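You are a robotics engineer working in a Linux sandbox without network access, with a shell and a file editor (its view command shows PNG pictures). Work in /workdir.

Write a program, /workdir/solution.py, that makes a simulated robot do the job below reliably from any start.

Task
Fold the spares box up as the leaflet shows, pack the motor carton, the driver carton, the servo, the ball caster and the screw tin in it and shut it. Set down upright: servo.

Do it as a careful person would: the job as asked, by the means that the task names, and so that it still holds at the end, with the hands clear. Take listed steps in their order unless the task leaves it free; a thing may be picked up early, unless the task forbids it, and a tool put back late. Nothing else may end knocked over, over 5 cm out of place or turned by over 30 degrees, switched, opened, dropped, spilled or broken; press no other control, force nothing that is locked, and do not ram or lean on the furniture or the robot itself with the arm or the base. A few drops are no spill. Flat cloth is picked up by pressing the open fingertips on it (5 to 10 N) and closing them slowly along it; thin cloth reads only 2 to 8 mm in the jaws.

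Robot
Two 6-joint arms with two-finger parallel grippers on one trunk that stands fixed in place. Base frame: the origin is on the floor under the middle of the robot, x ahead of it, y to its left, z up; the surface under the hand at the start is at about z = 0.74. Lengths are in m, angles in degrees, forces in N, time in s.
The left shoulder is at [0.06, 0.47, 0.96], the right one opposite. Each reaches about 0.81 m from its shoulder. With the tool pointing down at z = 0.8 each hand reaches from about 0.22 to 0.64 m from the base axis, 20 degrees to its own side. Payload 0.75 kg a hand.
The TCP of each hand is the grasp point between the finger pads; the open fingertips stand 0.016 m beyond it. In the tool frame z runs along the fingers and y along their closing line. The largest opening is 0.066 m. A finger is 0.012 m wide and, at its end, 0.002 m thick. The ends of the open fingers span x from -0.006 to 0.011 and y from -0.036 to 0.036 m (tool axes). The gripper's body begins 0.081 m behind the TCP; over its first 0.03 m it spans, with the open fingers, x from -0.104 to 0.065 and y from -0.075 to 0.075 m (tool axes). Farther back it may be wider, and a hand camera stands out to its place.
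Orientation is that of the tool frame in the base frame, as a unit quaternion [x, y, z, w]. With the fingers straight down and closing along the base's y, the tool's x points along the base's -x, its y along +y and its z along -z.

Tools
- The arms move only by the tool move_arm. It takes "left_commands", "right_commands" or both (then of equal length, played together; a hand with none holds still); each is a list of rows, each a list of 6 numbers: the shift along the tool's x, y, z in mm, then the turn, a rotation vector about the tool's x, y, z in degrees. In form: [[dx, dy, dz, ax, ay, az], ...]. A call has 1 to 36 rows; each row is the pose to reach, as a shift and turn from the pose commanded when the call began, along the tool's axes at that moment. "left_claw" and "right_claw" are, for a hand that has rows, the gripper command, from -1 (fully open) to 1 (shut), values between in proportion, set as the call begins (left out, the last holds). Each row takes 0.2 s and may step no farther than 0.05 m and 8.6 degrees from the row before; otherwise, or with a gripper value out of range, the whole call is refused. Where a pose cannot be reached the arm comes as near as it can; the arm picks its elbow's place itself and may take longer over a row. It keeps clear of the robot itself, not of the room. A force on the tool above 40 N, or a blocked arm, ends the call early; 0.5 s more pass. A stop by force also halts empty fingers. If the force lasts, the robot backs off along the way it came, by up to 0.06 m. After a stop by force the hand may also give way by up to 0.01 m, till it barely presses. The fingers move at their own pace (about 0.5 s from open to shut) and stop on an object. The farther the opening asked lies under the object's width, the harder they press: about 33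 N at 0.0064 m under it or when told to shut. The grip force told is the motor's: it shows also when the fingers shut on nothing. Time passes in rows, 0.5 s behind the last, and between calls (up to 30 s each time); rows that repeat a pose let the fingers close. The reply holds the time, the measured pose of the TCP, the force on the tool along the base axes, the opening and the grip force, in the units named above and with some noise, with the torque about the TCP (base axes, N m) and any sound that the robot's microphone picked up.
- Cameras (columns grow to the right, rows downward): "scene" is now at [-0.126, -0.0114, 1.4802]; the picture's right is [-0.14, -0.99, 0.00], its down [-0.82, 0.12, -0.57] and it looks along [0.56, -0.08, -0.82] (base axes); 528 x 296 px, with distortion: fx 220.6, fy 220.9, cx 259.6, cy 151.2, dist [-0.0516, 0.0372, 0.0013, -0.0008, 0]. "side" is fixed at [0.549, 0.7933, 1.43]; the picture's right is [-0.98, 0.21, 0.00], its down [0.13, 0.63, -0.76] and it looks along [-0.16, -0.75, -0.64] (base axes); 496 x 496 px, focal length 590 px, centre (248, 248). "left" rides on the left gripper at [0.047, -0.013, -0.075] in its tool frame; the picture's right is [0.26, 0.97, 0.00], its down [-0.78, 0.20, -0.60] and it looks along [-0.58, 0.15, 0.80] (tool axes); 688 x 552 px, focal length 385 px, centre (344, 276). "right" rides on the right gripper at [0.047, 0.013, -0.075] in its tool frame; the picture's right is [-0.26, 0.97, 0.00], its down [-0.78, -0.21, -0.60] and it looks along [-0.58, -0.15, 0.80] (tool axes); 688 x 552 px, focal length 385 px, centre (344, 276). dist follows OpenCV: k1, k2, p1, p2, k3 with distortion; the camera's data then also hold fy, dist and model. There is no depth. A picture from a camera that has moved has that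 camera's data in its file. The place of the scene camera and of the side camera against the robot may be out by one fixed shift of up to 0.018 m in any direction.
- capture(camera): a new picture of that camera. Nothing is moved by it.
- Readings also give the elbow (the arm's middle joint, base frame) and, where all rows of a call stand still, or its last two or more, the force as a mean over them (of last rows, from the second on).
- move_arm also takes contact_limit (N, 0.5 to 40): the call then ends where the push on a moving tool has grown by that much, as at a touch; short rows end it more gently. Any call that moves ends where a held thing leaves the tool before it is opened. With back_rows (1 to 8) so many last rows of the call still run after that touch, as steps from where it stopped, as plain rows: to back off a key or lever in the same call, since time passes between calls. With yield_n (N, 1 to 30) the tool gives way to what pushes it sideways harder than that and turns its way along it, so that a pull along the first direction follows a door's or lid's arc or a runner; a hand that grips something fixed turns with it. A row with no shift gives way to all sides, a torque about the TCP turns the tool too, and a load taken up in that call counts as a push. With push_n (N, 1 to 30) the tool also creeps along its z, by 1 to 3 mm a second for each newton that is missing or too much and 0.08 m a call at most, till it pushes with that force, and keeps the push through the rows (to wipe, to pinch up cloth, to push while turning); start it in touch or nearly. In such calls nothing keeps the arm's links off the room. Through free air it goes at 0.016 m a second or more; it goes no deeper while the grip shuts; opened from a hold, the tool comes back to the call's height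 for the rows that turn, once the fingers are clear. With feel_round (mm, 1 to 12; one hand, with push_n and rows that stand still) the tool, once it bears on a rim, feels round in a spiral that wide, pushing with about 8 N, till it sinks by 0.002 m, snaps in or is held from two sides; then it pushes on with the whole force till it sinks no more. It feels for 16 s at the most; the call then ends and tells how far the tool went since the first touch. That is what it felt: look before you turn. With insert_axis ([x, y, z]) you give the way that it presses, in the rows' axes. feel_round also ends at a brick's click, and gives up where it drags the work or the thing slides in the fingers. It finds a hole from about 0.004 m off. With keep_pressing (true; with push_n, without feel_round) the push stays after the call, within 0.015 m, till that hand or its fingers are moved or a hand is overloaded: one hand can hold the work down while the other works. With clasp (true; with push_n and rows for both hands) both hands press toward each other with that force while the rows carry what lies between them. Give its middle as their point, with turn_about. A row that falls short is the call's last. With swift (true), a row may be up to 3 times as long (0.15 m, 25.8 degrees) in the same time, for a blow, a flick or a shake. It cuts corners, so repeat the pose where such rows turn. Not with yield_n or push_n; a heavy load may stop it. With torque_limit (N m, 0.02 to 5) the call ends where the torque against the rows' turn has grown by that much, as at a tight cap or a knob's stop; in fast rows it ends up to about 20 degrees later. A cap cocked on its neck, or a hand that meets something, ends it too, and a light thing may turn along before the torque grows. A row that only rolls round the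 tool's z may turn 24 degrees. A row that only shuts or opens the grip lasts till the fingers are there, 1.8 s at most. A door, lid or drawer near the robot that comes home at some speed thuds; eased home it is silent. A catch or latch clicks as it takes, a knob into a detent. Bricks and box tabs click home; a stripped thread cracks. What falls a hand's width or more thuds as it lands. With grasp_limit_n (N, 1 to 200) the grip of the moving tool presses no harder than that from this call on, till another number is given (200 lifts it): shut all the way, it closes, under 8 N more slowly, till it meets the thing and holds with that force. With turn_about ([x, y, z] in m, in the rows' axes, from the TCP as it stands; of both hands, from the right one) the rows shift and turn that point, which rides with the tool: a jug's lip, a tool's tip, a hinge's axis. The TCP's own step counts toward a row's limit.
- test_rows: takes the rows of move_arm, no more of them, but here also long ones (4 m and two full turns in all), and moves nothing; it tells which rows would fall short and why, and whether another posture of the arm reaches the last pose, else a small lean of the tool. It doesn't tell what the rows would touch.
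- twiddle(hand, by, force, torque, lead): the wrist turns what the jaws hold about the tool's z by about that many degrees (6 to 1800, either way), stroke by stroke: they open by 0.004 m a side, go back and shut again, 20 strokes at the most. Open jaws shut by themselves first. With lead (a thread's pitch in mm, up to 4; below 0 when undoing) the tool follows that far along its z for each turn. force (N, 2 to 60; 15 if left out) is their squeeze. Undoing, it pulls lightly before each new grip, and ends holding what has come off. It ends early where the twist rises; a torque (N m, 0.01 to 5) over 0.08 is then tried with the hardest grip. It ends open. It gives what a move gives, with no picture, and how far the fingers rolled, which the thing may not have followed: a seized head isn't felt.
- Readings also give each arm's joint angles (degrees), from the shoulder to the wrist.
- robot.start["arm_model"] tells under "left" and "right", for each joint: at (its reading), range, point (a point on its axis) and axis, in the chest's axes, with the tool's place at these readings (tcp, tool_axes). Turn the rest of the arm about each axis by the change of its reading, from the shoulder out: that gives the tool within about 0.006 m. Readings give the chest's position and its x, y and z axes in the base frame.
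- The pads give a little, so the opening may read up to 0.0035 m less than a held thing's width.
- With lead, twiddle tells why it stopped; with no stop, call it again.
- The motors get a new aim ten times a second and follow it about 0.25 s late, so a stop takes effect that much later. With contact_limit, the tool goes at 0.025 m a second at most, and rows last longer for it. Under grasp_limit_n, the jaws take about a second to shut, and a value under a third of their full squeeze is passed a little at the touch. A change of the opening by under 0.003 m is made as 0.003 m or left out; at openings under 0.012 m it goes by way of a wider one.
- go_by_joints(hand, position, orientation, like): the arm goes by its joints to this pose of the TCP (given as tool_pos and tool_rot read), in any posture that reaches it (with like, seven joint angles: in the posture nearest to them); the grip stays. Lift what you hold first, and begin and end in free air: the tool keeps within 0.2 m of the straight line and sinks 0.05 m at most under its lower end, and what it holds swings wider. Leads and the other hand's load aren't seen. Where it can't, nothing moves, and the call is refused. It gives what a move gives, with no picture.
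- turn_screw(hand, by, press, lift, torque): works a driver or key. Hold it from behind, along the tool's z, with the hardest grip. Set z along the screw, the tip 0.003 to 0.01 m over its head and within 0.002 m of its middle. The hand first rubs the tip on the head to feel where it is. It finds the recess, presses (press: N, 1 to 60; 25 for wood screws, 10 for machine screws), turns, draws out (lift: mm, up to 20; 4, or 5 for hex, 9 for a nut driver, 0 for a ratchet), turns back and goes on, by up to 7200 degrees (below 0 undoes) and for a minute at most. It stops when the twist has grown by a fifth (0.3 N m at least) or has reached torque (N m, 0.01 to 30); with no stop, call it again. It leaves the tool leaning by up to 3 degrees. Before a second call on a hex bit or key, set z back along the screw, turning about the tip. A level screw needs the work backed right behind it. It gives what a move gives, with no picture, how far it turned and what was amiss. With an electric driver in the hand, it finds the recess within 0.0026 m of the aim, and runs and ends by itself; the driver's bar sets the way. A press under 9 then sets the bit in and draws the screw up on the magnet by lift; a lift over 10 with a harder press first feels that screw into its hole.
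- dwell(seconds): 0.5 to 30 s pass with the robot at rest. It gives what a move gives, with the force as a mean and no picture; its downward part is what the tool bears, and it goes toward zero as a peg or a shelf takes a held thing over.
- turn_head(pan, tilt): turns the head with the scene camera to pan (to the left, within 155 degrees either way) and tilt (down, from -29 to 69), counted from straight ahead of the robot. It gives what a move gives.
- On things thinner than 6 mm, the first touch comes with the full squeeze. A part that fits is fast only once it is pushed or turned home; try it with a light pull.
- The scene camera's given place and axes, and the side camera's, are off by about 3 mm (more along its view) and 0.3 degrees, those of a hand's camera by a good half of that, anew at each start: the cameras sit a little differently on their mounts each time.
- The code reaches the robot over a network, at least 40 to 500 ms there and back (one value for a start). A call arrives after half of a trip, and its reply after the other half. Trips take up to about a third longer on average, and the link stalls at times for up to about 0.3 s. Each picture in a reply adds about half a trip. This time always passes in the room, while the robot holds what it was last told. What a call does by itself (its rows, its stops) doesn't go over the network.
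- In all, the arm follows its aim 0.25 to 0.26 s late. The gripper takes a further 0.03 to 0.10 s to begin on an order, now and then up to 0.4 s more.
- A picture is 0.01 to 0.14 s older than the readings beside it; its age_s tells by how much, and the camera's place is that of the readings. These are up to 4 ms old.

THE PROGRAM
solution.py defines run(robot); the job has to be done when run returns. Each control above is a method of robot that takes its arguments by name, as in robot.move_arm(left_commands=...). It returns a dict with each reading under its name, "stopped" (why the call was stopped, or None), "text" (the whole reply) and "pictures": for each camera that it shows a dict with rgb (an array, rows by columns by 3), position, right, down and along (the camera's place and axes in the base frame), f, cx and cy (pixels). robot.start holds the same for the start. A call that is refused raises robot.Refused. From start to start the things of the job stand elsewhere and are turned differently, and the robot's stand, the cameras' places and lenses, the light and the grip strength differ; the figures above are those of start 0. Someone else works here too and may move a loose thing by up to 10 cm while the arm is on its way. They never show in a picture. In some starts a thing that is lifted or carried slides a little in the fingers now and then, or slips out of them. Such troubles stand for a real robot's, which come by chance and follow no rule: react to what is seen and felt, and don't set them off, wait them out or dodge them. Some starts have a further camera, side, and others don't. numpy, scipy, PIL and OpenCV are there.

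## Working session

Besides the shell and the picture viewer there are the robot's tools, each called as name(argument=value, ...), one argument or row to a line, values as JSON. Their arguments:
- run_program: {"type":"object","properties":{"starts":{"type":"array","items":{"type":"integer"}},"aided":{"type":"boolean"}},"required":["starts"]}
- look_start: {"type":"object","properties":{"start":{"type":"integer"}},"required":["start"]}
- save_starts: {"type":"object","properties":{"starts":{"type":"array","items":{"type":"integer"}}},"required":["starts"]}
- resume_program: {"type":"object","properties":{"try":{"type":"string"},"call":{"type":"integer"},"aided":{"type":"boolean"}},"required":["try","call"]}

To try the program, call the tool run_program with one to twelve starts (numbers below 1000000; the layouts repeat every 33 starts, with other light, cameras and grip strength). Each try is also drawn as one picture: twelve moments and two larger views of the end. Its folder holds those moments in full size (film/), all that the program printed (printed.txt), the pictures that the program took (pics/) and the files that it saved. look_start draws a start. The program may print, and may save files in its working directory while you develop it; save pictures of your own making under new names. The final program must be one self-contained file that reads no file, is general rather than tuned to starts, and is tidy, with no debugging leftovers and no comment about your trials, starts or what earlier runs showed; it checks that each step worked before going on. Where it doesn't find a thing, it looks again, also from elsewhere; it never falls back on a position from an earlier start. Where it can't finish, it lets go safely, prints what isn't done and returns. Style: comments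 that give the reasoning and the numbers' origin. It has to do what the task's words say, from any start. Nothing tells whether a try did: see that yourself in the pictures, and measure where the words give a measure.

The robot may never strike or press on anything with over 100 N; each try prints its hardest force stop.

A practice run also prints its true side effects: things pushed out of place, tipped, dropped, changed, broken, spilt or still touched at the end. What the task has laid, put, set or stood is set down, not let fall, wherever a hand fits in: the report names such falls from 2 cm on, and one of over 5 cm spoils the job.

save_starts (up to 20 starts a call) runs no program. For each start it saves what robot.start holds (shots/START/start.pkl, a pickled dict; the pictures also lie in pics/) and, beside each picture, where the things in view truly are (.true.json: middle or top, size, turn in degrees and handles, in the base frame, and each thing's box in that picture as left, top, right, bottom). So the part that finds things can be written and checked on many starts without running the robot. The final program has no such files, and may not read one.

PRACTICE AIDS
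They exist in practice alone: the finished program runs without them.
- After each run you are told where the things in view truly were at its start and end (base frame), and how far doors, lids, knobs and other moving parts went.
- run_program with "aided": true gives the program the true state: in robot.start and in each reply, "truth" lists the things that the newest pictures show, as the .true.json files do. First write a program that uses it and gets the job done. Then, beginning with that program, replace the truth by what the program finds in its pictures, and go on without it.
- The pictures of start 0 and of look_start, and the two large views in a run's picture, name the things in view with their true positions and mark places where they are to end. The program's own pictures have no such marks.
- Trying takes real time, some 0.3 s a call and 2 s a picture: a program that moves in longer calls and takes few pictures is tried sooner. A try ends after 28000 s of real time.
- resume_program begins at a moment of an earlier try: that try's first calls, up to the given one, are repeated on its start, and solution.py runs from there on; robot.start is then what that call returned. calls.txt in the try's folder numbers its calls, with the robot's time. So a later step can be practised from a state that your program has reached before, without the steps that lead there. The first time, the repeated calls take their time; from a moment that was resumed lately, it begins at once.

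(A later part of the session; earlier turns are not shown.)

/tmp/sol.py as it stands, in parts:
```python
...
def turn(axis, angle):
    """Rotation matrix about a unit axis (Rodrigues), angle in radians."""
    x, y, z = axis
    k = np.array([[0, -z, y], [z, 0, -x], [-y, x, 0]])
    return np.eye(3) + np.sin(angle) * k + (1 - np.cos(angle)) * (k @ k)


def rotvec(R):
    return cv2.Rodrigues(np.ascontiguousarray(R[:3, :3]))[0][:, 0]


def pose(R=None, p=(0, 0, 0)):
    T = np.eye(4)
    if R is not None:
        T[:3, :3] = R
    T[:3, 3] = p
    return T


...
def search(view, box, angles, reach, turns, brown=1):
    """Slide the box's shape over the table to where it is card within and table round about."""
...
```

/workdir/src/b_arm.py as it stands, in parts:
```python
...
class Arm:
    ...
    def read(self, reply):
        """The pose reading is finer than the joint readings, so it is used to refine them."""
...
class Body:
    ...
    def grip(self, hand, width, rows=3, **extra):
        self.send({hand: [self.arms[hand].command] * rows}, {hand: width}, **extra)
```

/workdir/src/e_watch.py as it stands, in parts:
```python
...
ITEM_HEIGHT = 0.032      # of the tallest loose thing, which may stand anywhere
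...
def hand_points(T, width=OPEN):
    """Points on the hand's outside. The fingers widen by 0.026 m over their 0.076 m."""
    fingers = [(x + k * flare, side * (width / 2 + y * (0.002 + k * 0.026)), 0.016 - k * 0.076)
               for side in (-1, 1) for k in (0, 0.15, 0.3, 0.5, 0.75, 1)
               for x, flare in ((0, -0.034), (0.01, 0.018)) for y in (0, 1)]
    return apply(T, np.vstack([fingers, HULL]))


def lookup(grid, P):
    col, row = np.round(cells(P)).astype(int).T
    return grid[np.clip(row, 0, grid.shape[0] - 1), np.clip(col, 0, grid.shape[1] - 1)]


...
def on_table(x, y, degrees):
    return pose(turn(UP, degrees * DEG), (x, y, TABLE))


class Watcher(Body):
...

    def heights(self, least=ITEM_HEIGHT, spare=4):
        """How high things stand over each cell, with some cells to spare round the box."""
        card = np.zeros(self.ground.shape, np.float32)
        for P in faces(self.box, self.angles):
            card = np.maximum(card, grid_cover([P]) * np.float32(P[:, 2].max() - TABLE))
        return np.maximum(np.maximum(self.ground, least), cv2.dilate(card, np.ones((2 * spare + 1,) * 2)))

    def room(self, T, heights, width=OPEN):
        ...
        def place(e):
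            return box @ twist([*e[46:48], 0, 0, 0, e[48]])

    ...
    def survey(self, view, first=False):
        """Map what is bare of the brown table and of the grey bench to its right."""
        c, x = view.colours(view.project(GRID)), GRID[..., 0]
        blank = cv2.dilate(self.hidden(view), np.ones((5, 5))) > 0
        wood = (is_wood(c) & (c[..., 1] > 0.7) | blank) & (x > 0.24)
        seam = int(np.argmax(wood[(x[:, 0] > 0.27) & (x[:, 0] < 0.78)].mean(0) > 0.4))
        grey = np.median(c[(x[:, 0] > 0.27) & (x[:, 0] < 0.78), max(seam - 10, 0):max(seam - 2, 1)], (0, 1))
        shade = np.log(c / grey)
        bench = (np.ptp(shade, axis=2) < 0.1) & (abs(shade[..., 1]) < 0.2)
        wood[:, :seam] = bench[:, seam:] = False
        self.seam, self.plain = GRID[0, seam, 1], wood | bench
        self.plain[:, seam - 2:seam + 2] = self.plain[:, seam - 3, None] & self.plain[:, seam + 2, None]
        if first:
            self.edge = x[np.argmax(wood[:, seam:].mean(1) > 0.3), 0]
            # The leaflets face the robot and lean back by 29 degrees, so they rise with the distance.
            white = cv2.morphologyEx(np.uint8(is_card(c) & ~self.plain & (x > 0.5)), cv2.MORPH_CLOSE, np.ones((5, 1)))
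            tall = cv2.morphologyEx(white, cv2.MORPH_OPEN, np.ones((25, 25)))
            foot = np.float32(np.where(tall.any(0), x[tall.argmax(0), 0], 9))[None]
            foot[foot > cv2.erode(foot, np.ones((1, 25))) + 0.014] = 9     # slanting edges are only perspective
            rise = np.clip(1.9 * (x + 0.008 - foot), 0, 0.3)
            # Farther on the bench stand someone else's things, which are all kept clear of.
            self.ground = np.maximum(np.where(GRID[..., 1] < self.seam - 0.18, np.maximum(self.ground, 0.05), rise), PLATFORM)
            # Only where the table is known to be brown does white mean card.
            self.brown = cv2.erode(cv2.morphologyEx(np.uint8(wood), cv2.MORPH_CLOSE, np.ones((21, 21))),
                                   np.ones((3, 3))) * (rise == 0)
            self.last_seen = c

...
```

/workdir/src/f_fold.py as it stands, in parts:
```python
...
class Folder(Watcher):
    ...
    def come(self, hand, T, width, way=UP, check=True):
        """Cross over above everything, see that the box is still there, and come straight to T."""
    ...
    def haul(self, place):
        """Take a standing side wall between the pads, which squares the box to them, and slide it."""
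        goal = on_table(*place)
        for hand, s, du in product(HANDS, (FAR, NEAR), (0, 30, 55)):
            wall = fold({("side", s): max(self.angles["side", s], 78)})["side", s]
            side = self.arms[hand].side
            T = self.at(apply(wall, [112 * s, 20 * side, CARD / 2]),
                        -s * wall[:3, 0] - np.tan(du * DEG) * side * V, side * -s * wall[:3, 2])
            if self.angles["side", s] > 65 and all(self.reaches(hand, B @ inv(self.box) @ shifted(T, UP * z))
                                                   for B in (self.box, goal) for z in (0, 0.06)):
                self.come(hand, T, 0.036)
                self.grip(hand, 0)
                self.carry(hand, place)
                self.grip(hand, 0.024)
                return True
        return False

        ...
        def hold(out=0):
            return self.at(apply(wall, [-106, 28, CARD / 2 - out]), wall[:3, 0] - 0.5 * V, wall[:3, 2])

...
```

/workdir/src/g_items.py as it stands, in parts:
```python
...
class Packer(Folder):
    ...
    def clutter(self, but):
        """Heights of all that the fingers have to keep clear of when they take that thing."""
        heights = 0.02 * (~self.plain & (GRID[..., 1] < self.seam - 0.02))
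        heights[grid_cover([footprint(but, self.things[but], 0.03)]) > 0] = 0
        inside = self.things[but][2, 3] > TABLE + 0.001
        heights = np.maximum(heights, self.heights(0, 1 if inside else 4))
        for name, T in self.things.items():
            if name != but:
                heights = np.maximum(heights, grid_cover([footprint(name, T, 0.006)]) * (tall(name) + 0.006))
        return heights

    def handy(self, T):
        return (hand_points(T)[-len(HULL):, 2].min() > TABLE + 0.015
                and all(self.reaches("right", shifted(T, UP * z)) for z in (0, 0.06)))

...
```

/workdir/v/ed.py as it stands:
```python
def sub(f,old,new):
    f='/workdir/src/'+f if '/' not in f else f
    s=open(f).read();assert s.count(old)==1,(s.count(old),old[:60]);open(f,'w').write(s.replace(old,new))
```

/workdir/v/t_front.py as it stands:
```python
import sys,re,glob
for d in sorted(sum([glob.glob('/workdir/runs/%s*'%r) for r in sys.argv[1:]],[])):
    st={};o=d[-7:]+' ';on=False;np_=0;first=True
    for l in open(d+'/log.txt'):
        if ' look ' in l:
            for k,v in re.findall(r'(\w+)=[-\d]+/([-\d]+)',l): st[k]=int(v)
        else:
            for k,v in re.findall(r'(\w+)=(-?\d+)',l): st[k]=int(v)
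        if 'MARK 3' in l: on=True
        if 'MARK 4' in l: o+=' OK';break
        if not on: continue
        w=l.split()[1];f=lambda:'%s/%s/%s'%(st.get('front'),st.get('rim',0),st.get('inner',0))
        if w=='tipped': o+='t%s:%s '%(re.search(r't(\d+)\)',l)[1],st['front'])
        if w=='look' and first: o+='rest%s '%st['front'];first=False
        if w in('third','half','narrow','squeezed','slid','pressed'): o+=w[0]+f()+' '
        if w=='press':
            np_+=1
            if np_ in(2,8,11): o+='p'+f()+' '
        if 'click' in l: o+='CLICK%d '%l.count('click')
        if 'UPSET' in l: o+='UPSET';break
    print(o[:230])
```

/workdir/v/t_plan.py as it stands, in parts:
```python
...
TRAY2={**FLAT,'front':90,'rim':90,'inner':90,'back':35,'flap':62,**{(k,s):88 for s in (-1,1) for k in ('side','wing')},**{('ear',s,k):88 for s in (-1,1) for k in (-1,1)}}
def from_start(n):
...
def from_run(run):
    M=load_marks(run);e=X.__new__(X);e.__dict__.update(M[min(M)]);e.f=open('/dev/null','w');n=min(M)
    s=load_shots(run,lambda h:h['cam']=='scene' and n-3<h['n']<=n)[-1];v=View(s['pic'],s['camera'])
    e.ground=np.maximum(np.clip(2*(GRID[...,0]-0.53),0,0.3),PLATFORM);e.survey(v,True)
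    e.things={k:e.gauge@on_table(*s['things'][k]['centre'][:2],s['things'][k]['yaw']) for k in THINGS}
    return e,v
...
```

```bash
cd /workdir/v; cat > t_gr.py <<'EOF'
from t_plan import *
e,v=from_run(sys.argv[1]) if '_' in sys.argv[1] else from_start(int(sys.argv[1]));name=[k for k in THINGS if sys.argv[2] in k][0]
e.box=on_table(*e.place("pack"));e.angles=dict(TRAY2)
for k in sys.argv[3:]: e.things={n:T for n,T in e.things.items() if k not in n}
thing=THINGS[name];H=e.clutter(name);T0=e.things[name];print(T0[:2,3],rotvec(T0)[2]/DEG)
print(GRID[0,np.argmax(e.ground[160,90:]>0)+90,1])
for skew,off,back in product((0,15),(0,.014),range(16,65,8)):
    o=[]
    for flip in (1,-1):
        T=T0@pose(turn(UP,skew*DEG),-off*U)@hold(name,thing.width,back,flip,0);P=hand_points(T,.052+.005*(skew>0));r=P[:,2]-TABLE-lookup(H,P)
        o.append((e.handy(T),round(1000*r.min()),int(r.argmin()),P[r.argmin()].round(3).tolist()))
    print(skew,off,back,o)
EOF
python t_gr.py 059_start119 driver motor screw ball
```

```text
[ 0.67  -0.192] 0.17234206218847495
-0.1579999999999997
0 0 16 [(False, -54, 29, [0.677, -0.16, 0.762]), (False, -47, 7, [0.675, -0.16, 0.761])]
0 0 24 [(False, -53, 29, [0.676, -0.16, 0.763]), (True, -46, 7, [0.674, -0.16, 0.762])]
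0 0 32 [(True, -44, 29, [0.675, -0.16, 0.764]), (True, -46, 7, [0.673, -0.16, 0.763])]
0 0 40 [(True, -44, 29, [0.673, -0.16, 0.765]), (np.False_, -38, 7, [0.672, -0.16, 0.763])]
0 0 48 [(True, -43, 29, [0.672, -0.16, 0.765]), (np.False_, -37, 7, [0.671, -0.16, 0.763])]
0 0 56 [(np.False_, -36, 29, [0.672, -0.16, 0.765]), (np.False_, -38, 7, [0.67, -0.16, 0.763])]
0 0 64 [(np.False_, -45, 31, [0.664, -0.16, 0.749]), (np.False_, -62, 92, [0.474, -0.192, 0.711])]
0 0.014 16 [(False, -24, 29, [0.663, -0.16, 0.762]), (False, -24, 7, [0.661, -0.16, 0.761])]
0 0.014 24 [(True, -22, 29, [0.662, -0.16, 0.763]), (True, -16, 7, [0.66, -0.16, 0.762])]
0 0.014 32 [(True, -21, 29, [0.661, -0.16, 0.764]), (True, -15, 7, [0.659, -0.16, 0.763])]
0 0.014 40 [(True, -13, 29, [0.659, -0.16, 0.765]), (np.False_, -15, 7, [0.658, -0.16, 0.763])]
0 0.014 48 [(True, -13, 29, [0.658, -0.16, 0.765]), (np.False_, -15, 7, [0.657, -0.16, 0.763])]
0 0.014 56 [(np.False_, -13, 29, [0.658, -0.16, 0.765]), (np.False_, -33, 92, [0.454, -0.192, 0.74])]
0 0.014 64 [(np.False_, -14, 31, [0.65, -0.16, 0.749]), (np.False_, -62, 92, [0.46, -0.192, 0.711])]
15 0 16 [(False, -79, 95, [0.752, -0.147, 0.889]), (False, -32, 7, [0.666, -0.157, 0.761])]
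15 0 24 [(True, -30, 29, [0.667, -0.157, 0.763]), (True, -31, 7, [0.665, -0.158, 0.762])]
15 0 32 [(True, -29, 29, [0.666, -0.157, 0.764]), (True, -23, 7, [0.664, -0.158, 0.763])]
15 0 40 [(True, -28, 29, [0.664, -0.158, 0.765]), (np.False_, -22, 7, [0.663, -0.158, 0.763])]
15 0 48 [(False, -20, 29, [0.663, -0.158, 0.765]), (np.False_, -22, 7, [0.662, -0.158, 0.763])]
15 0 56 [(np.False_, -21, 29, [0.663, -0.158, 0.765]), (np.False_, -31, 91, [0.513, -0.211, 0.709])]
15 0 64 [(np.False_, -46, 25, [0.672, -0.16, 0.755]), (np.False_, -53, 91, [0.523, -0.209, 0.687])]
15 0.014 16 [(False, -56, 95, [0.738, -0.147, 0.889]), (True, -9, 7, [0.652, -0.157, 0.761])]
15 0.014 24 [(True, -7, 29, [0.653, -0.157, 0.763]), (True, -1, 7, [0.651, -0.158, 0.762])]
15 0.014 32 [(True, 1, 29, [0.652, -0.157, 0.764]), (True, 0, 7, [0.65, -0.158, 0.763])]
15 0.014 40 [(True, 2, 29, [0.65, -0.158, 0.765]), (np.False_, 0, 7, [0.649, -0.158, 0.763])]
15 0.014 48 [(False, 2, 29, [0.649, -0.158, 0.765]), (np.False_, -9, 91, [0.494, -0.213, 0.731])]
15 0.014 56 [(np.False_, 2, 29, [0.649, -0.158, 0.765]), (np.False_, -31, 91, [0.499, -0.211, 0.709])]
15 0.014 64 [(np.False_, -23, 25, [0.658, -0.16, 0.755]), (np.False_, -53, 91, [0.509, -0.209, 0.687])]
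```

```bash
cd /workdir/v; cat > e.py <<'EOF'
from ed import sub
sub('e_watch.py','(x + 0.008 - foot), 0, 0.3)','(x + 0.008 - cv2.erode(foot, np.ones((1, 3)))), 0, 0.3)')
sub('e_watch.py','''    def heights(self, least=ITEM_HEIGHT, spare=4):
        """How high things stand over each cell, with some cells to spare round the box."""
        card''','''    def box_heights(self, spare=4):
        """How high the box stands over each cell, with some cells to spare round it."""
        card''')
sub('e_watch.py','''        return np.maximum(np.maximum(self.ground, least), cv2.dilate(card, np.ones((2 * spare + 1,) * 2)))
''','''        return cv2.dilate(card, np.ones((2 * spare + 1,) * 2))

    def heights(self, least=ITEM_HEIGHT):
        return np.maximum(np.maximum(self.ground, least), self.box_heights())
''')
sub('g_items.py','''        heights = np.maximum(heights, self.heights(0, 1 if inside else 4))
''','''        # The margin beside the leaflet is for fast moves; a thing may stand within it.
        heights = np.maximum.reduce([heights, cv2.erode(self.ground, np.ones((1, 7))), self.box_heights(1 if inside else 4)])
''')
EOF
python e.py;  time python t_plan.py 059_start119 062_start152 058_start103 058_start99 062_start128 062_start126 059_start117 059_start118 058_start100 058_start107 058_start109 062_start125| sed -e 's/ [a-z]*>0\b//g'; grep -h "UPSET" -B6 ../runs/062_start12[346789]/log.txt ../runs/062_start130/log.txt | grep -v "in box" | cut -c1-150
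```

```text
119 seam-0.23 | dri>24! t3
152 seam-0.23 | dri(55,-18)48 t3
103 seam-0.23 bal(37,-15)0 dri(45,-17)0 | mot>32 t3
t99 seam-0.22 bal(39,-20)0 ser(45,-16)0 | mot(53,-18)40 dri>24 t5
128 seam-0.13 bal(58,-11)16 scr(29,-15)0 mot(67,-19)32 dri(65,-10)40 ser(51,-14)49s15a8! | bal>16 mot>32 dri(59,-11)32 dri>16 t28
126 seam-0.22 dri(55,-17)0 | mot(37,-17)28s15a15 mot>8 t17
117 seam-0.17 bal(58,-11)8 scr(29,-15)0 ser(41,-15)0 | bal>8 mot(32,-15)49s45a8 t21
118 seam-0.17 bal(35,-15)0 scr(28,-15)0 ser(60,-25)0 | mot(37,-15)15a15 t25
100 seam-0.33 | mot(47,-19)48s-30 t17
107 seam-0.18 scr(35,-15)0 dri(29,-17)0 ser(51,-15)0 | mot(41,-16)35s-15a-15 t30
109 seam-0.22 bal(31,-15)0 | mot(44,-17)40s30 t25
125 seam-0.23 scr(45,-21)0 dri(52,-17)0 | mot(57,-21)32s30 t27
454 narrow (0.393 0.084 2) tip[-18, -60, 13] F[-15, -22, 7] w33.2 
455 squeezed (0.394 0.086 2) tip[-16, -70, 16] F[13, 22, -5] w8.4 nS=88 fS=88 rim=71 inner=110
460 slid (0.393 0.083 1) tip[-19, -72, 24] F[2, 1, 10] w10.8 inner=106
465 slid (0.393 0.082 1) tip[-20, -73, 21] F[6, 7, 10] w10.3 inner=107
470 slid (0.392 0.082 0) tip[-19, -72, 24] F[7, 10, 11] w13.5 rim=75 inner=95
471 # right hand out of reach, approached as far as the arm can: row 1 (row 1: the arm can't take that pose from this posture; short by 0.0 m and 3.0 
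471 UPSET a pose is out of reach (0.392 0.083 1) rim=70 inner=108
--
668 put (0.356 0.002 0) tip[6, 44, 13] F[-9, -16, -1] w23.7 
673 bare 80 (0.356 0.002 0) 
681 inspect motor carton 0.78 (0.356 0.002 0) 
685 before motor carton 0.13 24.4 (0.356 0.002 0) 
685 UPSET the motor carton has been moved (0.356 0.002 0) 
--
632 put (0.362 0.000 0) tip[7, 43, 14] F[1, 1, 0] w23.8 
637 bare 76 (0.362 0.000 0) 
645 inspect motor carton 0.85 (0.362 0.000 0) 
649 before motor carton 0.70 1.4 (0.362 0.000 0) 
652 UPSET the fingers do not get down beside the motor carton (0.362 0.000 0) 
--
178 look err(1.2 -0.0 -0.9) nS=26/26 nBE=21/20 (0.395 0.152 -0)
186 ear grip (0.404 0.190 20) tip[-109, 97, 4] F[0, 0, 0] w14.3 nS=64 nBE=22 back=-1
188 tipped (0.409 0.188 20 t2) tip[-100, 97, 13] F[-5, 3, 5] w13.8 nS=107 nBE=18 nFE=-1 back=-9 lid=7 front=2
189 # stopped in row 4 (left hand): the held thing left the tool; the commanded pose is now the measured one
196 look err(3.6 -1.1 0.1) nS=66/64 nBE=15/16 (0.409 0.180 17)
200 bare 167 (0.420 0.193 20) nS=50 nBE=16 back=0 lid=-0 fW=1 front=1
200 UPSET the box has been moved (0.420 0.193 20) 
--
589 flap over (0.378 0.063 -6) tip[1, 212, 128] F[1, 1, 1] w2.1 flap=103 lid=6
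600 look err(0.2 -1.5 -0.4) back=33/35 (0.380 0.060 -6)
600 MARK 8 crease the lid's flap t1261
615 look err(-0.3 -1.8 -0.6)  (0.361 -0.003 -0)
626 inspect screw tin 0.85 (0.359 0.001 0) flap=60 lid=4 inner=98
630 before screw tin -0.37 22.7 (0.359 0.001 0) 
630 UPSET the screw tin has been moved (0.359 0.001 0) 
--
149 over (0.437 0.299 24) tip[12, -543, 50] F[-25, -11, 2] w29.6 
151 put (0.437 0.299 24) tip[14, -540, 10] F[-6, -2, -1] w29.6 
161 inspect driver carton 0.84 (0.437 0.299 24) 
165 before driver carton 0.85 2.2 (0.437 0.299 24) 
168 got (0.437 0.299 24) tip[-221, -365, 9] F[-1, -1, 0] w41.1 
169 # stopped in row 7 (right hand): the held thing left the tool; the commanded pose is now the measured one
169 UPSET stopped in row 7 (right hand): the held thing left the tool; the commanded pose is now the measured one (0.437 0.299 24) 
--
527 flap over (0.380 0.061 -6 t1) tip[1, 212, 127] F[0, 0, 1] w1.8 lid=2 flap=104
538 look err(-0.1 -2.0 0.1) rim=82/79 inner=97/100 back=34/37 fW=98/87 (0.381 0.058 -6)
538 MARK 8 crease the lid's flap t1108
552 look err(0.0 -3.7 0.1) rim=82/79 inner=97/100 lid=2/-0 fW=98/87 (0.362 -0.003 -0)
563 inspect screw tin 0.83 (0.361 0.001 0) back=37 lid=-0 flap=61
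567 before screw tin -0.33 21.2 (0.361 0.001 0) 
567 UPSET the screw tin has been moved (0.361 0.001 0) 
--
137 got (0.383 0.235 16) tip[-96, -318, 7] F[-1, 0, 0] w40.8 
138 over (0.383 0.235 16) tip[-76, -379, 46] F[14, 14, -5] w40.8 
140 put (0.383 0.235 16) tip[-77, -377, 7] F[7, 7, 0] w40.8 
148 inspect motor carton 0.82 (0.383 0.235 16) 
152 before motor carton 0.22 21.5 (0.383 0.235 16) 
155 got (0.383 0.235 16) tip[75, -329, 10] F[-7, -7, -1] w0.0 
155 UPSET the motor carton is not between the fingers (0.383 0.235 16) 
real	1m55.174s
user	3m22.281s
sys	0m0.508s
```

```bash
cd /workdir/v; cat > e.py <<'EOF'
from ed import sub
sub('f_fold.py','''                self.come(hand, T, 0.036)
                self.grip(hand, 0)
''','''                self.come(hand, T, 0.05)
                self.grip(hand, 0, rows=4)
''')
EOF
python e.py; cat > t_tip.py <<'EOF'
import sys,re,glob
for f in sorted(sum((glob.glob('/workdir/runs/%s_*/log.txt'%r) for r in sys.argv[1:]),[])):
    L=open(f).read().split('MARK 1 ')[0].split('\n');o=[];prev=None
    for i,l in enumerate(L):
        m=re.search(r'\((\d\.\d+) (-?\d\.\d+) (-?\d+)( t\d+)?\)',l)
        if ' ear grip' in l: w=re.search(r' w([\d.]+)',l)[1];g=m
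        if ' tipped' in l:
            a=re.search(r'[nf]S=(\d+)',l);lk=[x for x in L[i:] if ' look ' in x][0];r=re.search(r'[nf]S=(\d+/\d+)',lk.replace('nS=78/','x') );m2=re.search(r'\((\d\.\d+) (-?\d\.\d+) (-?\d+)\)',lk)
            o.append('w%.0f>%s%s>%s d%d'%(float(w),a and a[1],m[4] or '',r and r[1],int(m2[3])-prev))
        if ' look ' in l: prev=int(m[3])
        if 'MARK 0' in l: o.append('|')
    print(f[18:-8][-3:],'; '.join(o))
EOF
python t_tip.py 058 059 062
```

```text
100 w38>54>27/26 d0; w34>80>41/40 d3; |; w38>52>26/24 d0; w36>78 t1>42/39 d-3
101 w38>54>28/27 d0; w36>80 t1>41/40 d3; |; w38>52>26/24 d2; w36>78>42/38 d-3
102 w38>54>28/27 d0; w14>108 t2>63/59 d15; |; w38>51>25/23 d1; w34>78 t1>50/47 d-15
103 w38>54>28/26 d0; w34>80>42/41 d3; |; w38>52>27/24 d0; w36>78>43/39 d-3
104 w38>54>28/27 d0; w33>120 t1>73/71 d10; |; w38>52>26/24 d0; w34>126>73/70 d-5
105 w38>54>27/26 d0; w32>119>68/66 d5; |; w38>52>26/24 d0; w34>79>54/47 d-12
106 w38>54>28/27 d0; w12>108 t2>64/63 d5; |; w38>52>26/24 d2; w14>72 t6>62/62 d7
107 w38>54>28/27 d-1; w33>86>51/50 d9; |; w38>52>27/24 d1; w35>79>44/41 d-5
108 w38>54>28/26 d0; w33>122 t2>73/71 d8; |; w38>53>29/25 d1; w34>80>49/46 d-8
109 w38>54>28/26 d0; w32>126>74/72 d8; |; w38>52>26/24 d1; w35>79>46/44 d-5
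110 w38>54>27/26 d0; w35>84>48/48 d8; |; w38>52>26/24 d2; w36>78>42/38 d-3
t99 w38>54>28/27 d-1; w36>80 t1>40/39 d3; |; w38>52>26/24 d0; w36>79>42/39 d-3
111 w38>53>28/26 d0; w36>79>41/39 d1; |; w38>52>28/24 d0; w36>76>40/37 d-1
112 w38>54>28/27 d0; w34>81>44/42 d5; |; w38>52>26/24 d0; w36>78 t1>43/39 d-2
113 w38>53>28/27 d-1; w36>85>51/49 d8; |; w38>52>27/25 d1; w36>80 t1>43/40 d-4
114 w38>54>27/26 d0; w36>80>42/41 d2; |; w38>52>26/24 d1; w36>79 t1>42/40 d-3
115 w38>54>26/26 d-1; w14>107 t4>65/63 d-2; |; w38>52>26/24 d1; w33>121>75/72 d-5
116 w39>54>27/26 d-1; w35>80>41/41 d4; |; w39>52>26/24 d1; w36>78>42/39 d-3
117 w39>54>28/26 d0; w35>82>48/46 d6; |; w39>52>28/24 d1; w36>79 t1>42/39 d-3
118 w38>54>28/26 d0; w34>81>47/46 d7; |; w38>52>26/24 d1; w36>78>42/38 d-3
119 w38>54>28/27 d0; w33>122 t1>73/72 d11; |; w38>52>28/24 d1; w33>74 t3>69/68 d3
120 w38>54>28/27 d0; w36>80 t1>41/40 d2; |; w38>52>27/24 d1; w36>77>41/38 d-2
121 w38>54>28/26 d-1; w33>86>52/50 d9; |; w38>52>28/24 d1; w35>78>44/41 d-6
122 w38>54>28/26 d0; w36>80 t1>41/40 d2; |; w38>52>28/24 d1; w36>79 t1>42/38 d-3
123 w38>53>27/26 d-1; w32>118>69/68 d8; |; w38>52>25/24 d2; w34>70 t5>62/70 d9
124 w38>54>28/26 d0; w35>85>53/50 d12; |; w38>52>27/24 d0; w36>78>43/39 d-2
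125 w38>54>28/27 d0; w36>80 t1>41/40 d3; |; w38>51>26/24 d1; w36>77>42/39 d-3
126 w38>54>28/26 d1; w36>80 t1>40/39 d2; |; w38>52>28/25 d0; w36>78>41/38 d-2
127 w38>54>26/26 d0; w14>107 t2>66/64 d17; |; w38>52>26/24 d2; w36>77>42/39 d-3
128 w38>54>28/26 d0; w36>81 t1>41/40 d4; |; w38>52>28/25 d1; w36>80 t1>42/39 d-3
129 w38>54>28/26 d-1; w35>80>41/40 d3; |; w38>52>28/25 d0; w35>79>43/40 d-3
130 w39>54>29/27 d0; w34>83 t1>46/44 d5; |; w39>52>28/24 d1; w36>79 t1>41/38 d-2
131 
151 w38>54>28/27 d0; w36>81 t1>43/42 d3; |; w38>52>27/24 d1; w36>78>43/39 d-3
152 w38>54>28/27 d0; w36>80 t1>43/41 d3; |; w38>52>26/24 d0; w36>77>41/38 d-1
153 w38>54>28/27 d-1; w31>87 t1>54/52 d17; |; w38>52>29/24 d0; w34>66 t7>69/67 d13
```

```bash
cd /workdir/v; python t_front.py 062 | cut -c1-220; awk '$1>=440 && $1<=510' ../runs/062_start123/log.txt | grep -v " press" | cut -c1-260
```

```text
tart123 t51:39 rest19 t52/7/6 h74/7/6 p91/12/10 p91/80/13 p91/93/43 n90/96/47 s90/71/110 s90/71/106 s90/71/107 s90/75/95 UPSET
tart124 t52:40 rest21 t52/7/6 h74/7/6 p91/10/8 p91/82/13 p89/98/32 n89/96/52 s90/70/110 CLICK2 s90/81/99  OK
tart125 t50:35 rest18 t50/8/7 h72/8/7 p91/11/9 p91/79/13 p89/85/38 n89/97/57 s90/70/110 CLICK2 s90/81/99  OK
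tart126 t53:46 rest24 t52/6/5 h73/6/5 p91/9/8 p91/75/13 p89/95/38 n88/96/58 s90/71/109 CLICK2 s90/84/97  OK
tart127 t50:37 rest19 t51/7/6 h74/7/6 p91/11/9 p91/79/13 p88/96/35 n88/97/50 s88/74/98 n87/74/75 s90/70/110 s90/70/107 s90/70/108 s90/80/101 CLICK2 s90/84/97  OK
tart128 t50:40 rest21 t52/8/6 h74/8/6 p91/12/10 p91/79/14 p91/92/43 n88/96/51 s90/70/110 s90/70/108 CLICK2 s90/81/100  OK
tart129 t55:45 rest24 t53/6/5 h75/6/5 p91/12/10 p91/70/19 p91/70/34 n88/93/57 s90/72/109 CLICK2 s90/83/98  OK
tart130 t49:31 rest15 t50/9/8 h73/7/6 p91/12/10 p91/80/13 p91/97/38 n89/97/49 s89/76/94 n87/76/72 s90/71/110 s90/79/100 CLICK2 s90/83/97  OK
tart131 
tart151 t55:47 rest25 t54/6/5 h75/6/5 p91/12/10 p91/71/16 p91/74/30 n89/94/56 s90/71/109 s90/71/108 CLICK2 s90/81/99  OK
tart152 t55:46 rest25 t54/6/5 h75/6/5 p91/12/10 p91/78/13 p91/73/31 n88/92/53 s90/72/109 s90/63/71 s90/76/60 s73/56/67 s71/49/74 h52/50/60 n88/67/84 s90/71/109 s90/75/105 CLICK2 s90/80/100  OK
450 # stopped in row 2 (right hand): the held thing left the tool; the commanded pose is now the measured one
454 narrow (0.393 0.084 2) tip[-18, -60, 13] F[-15, -22, 7] w33.2 
455 squeezed (0.394 0.086 2) tip[-16, -70, 16] F[13, 22, -5] w8.4 nS=88 fS=88 rim=71 inner=110
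460 slid (0.393 0.083 1) tip[-19, -72, 24] F[2, 1, 10] w10.8 inner=106
465 slid (0.393 0.082 1) tip[-20, -73, 21] F[6, 7, 10] w10.3 inner=107
470 slid (0.392 0.082 0) tip[-19, -72, 24] F[7, 10, 11] w13.5 rim=75 inner=95
471 # right hand out of reach, approached as far as the arm can: row 1 (row 1: the arm can't take that pose from this posture; short by 0.0 m and 3.0 degrees)
471 UPSET a pose is out of reach (0.392 0.083 1) rim=70 inner=108
477 things screw[-122,-259,10] ball [-28,-308,11] motor[93,-253,15] drive[-16,-235,9] servo[211,-269,15]
478 look err(-4.8 -0.7 -0.8) front=87/90 rim=55/70 inner=47/108 nS=78/88 nFE=80/90 nBE=80/84 fS=78/88 fFE=80/90 (0.387 0.080 -1)
482 look err(-0.9 -0.9 0.2) front=87/90 rim=56/70 inner=48/108 nS=78/88 nFE=80/90 nBE=80/84 fS=78/88 fFE=80/90 (0.391 0.079 0)
492 # heard: click, click
492 slid (0.392 0.076 1) tip[-23, -79, 9] F[5, 7, 8] w9.2 rim=82 inner=99
500 look err(-0.1 -2.6 0.1) front=90/89 rim=82/81 inner=97/98 nBE=80/84 (0.392 0.071 0)
500 MARK 4 roll the front wall over and lock it t965Traceback (most recent call last):
  File "/workdir/v/t_front.py", line 13, in <module>
    if w=='tipped': o+='t%s:%s '%(re.search(r't(\d+)\)',l)[1],st['front'])
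                                  ~~~~~~~~~~~~~~~~~~~~~~~~^^^
TypeError: 'NoneType' object is not subscriptable
```

```bash
cd /workdir; wc -l src/*.py; ls runs | tail -20
```

```text
    86 src/a_head.py
   308 src/b_arm.py
    55 src/c_box.py
   201 src/d_see.py
   339 src/e_watch.py
   436 src/f_fold.py
   371 src/g_items.py
   286 src/h_job.py
  2082 total
059_start117
059_start118
059_start119
059_start120
059_start121
059_start122
060_start122
061_start116
062_start123
062_start124
062_start125
062_start126
062_start127
062_start128
062_start129
062_start130
062_start131
062_start151
062_start152
062_start153
```

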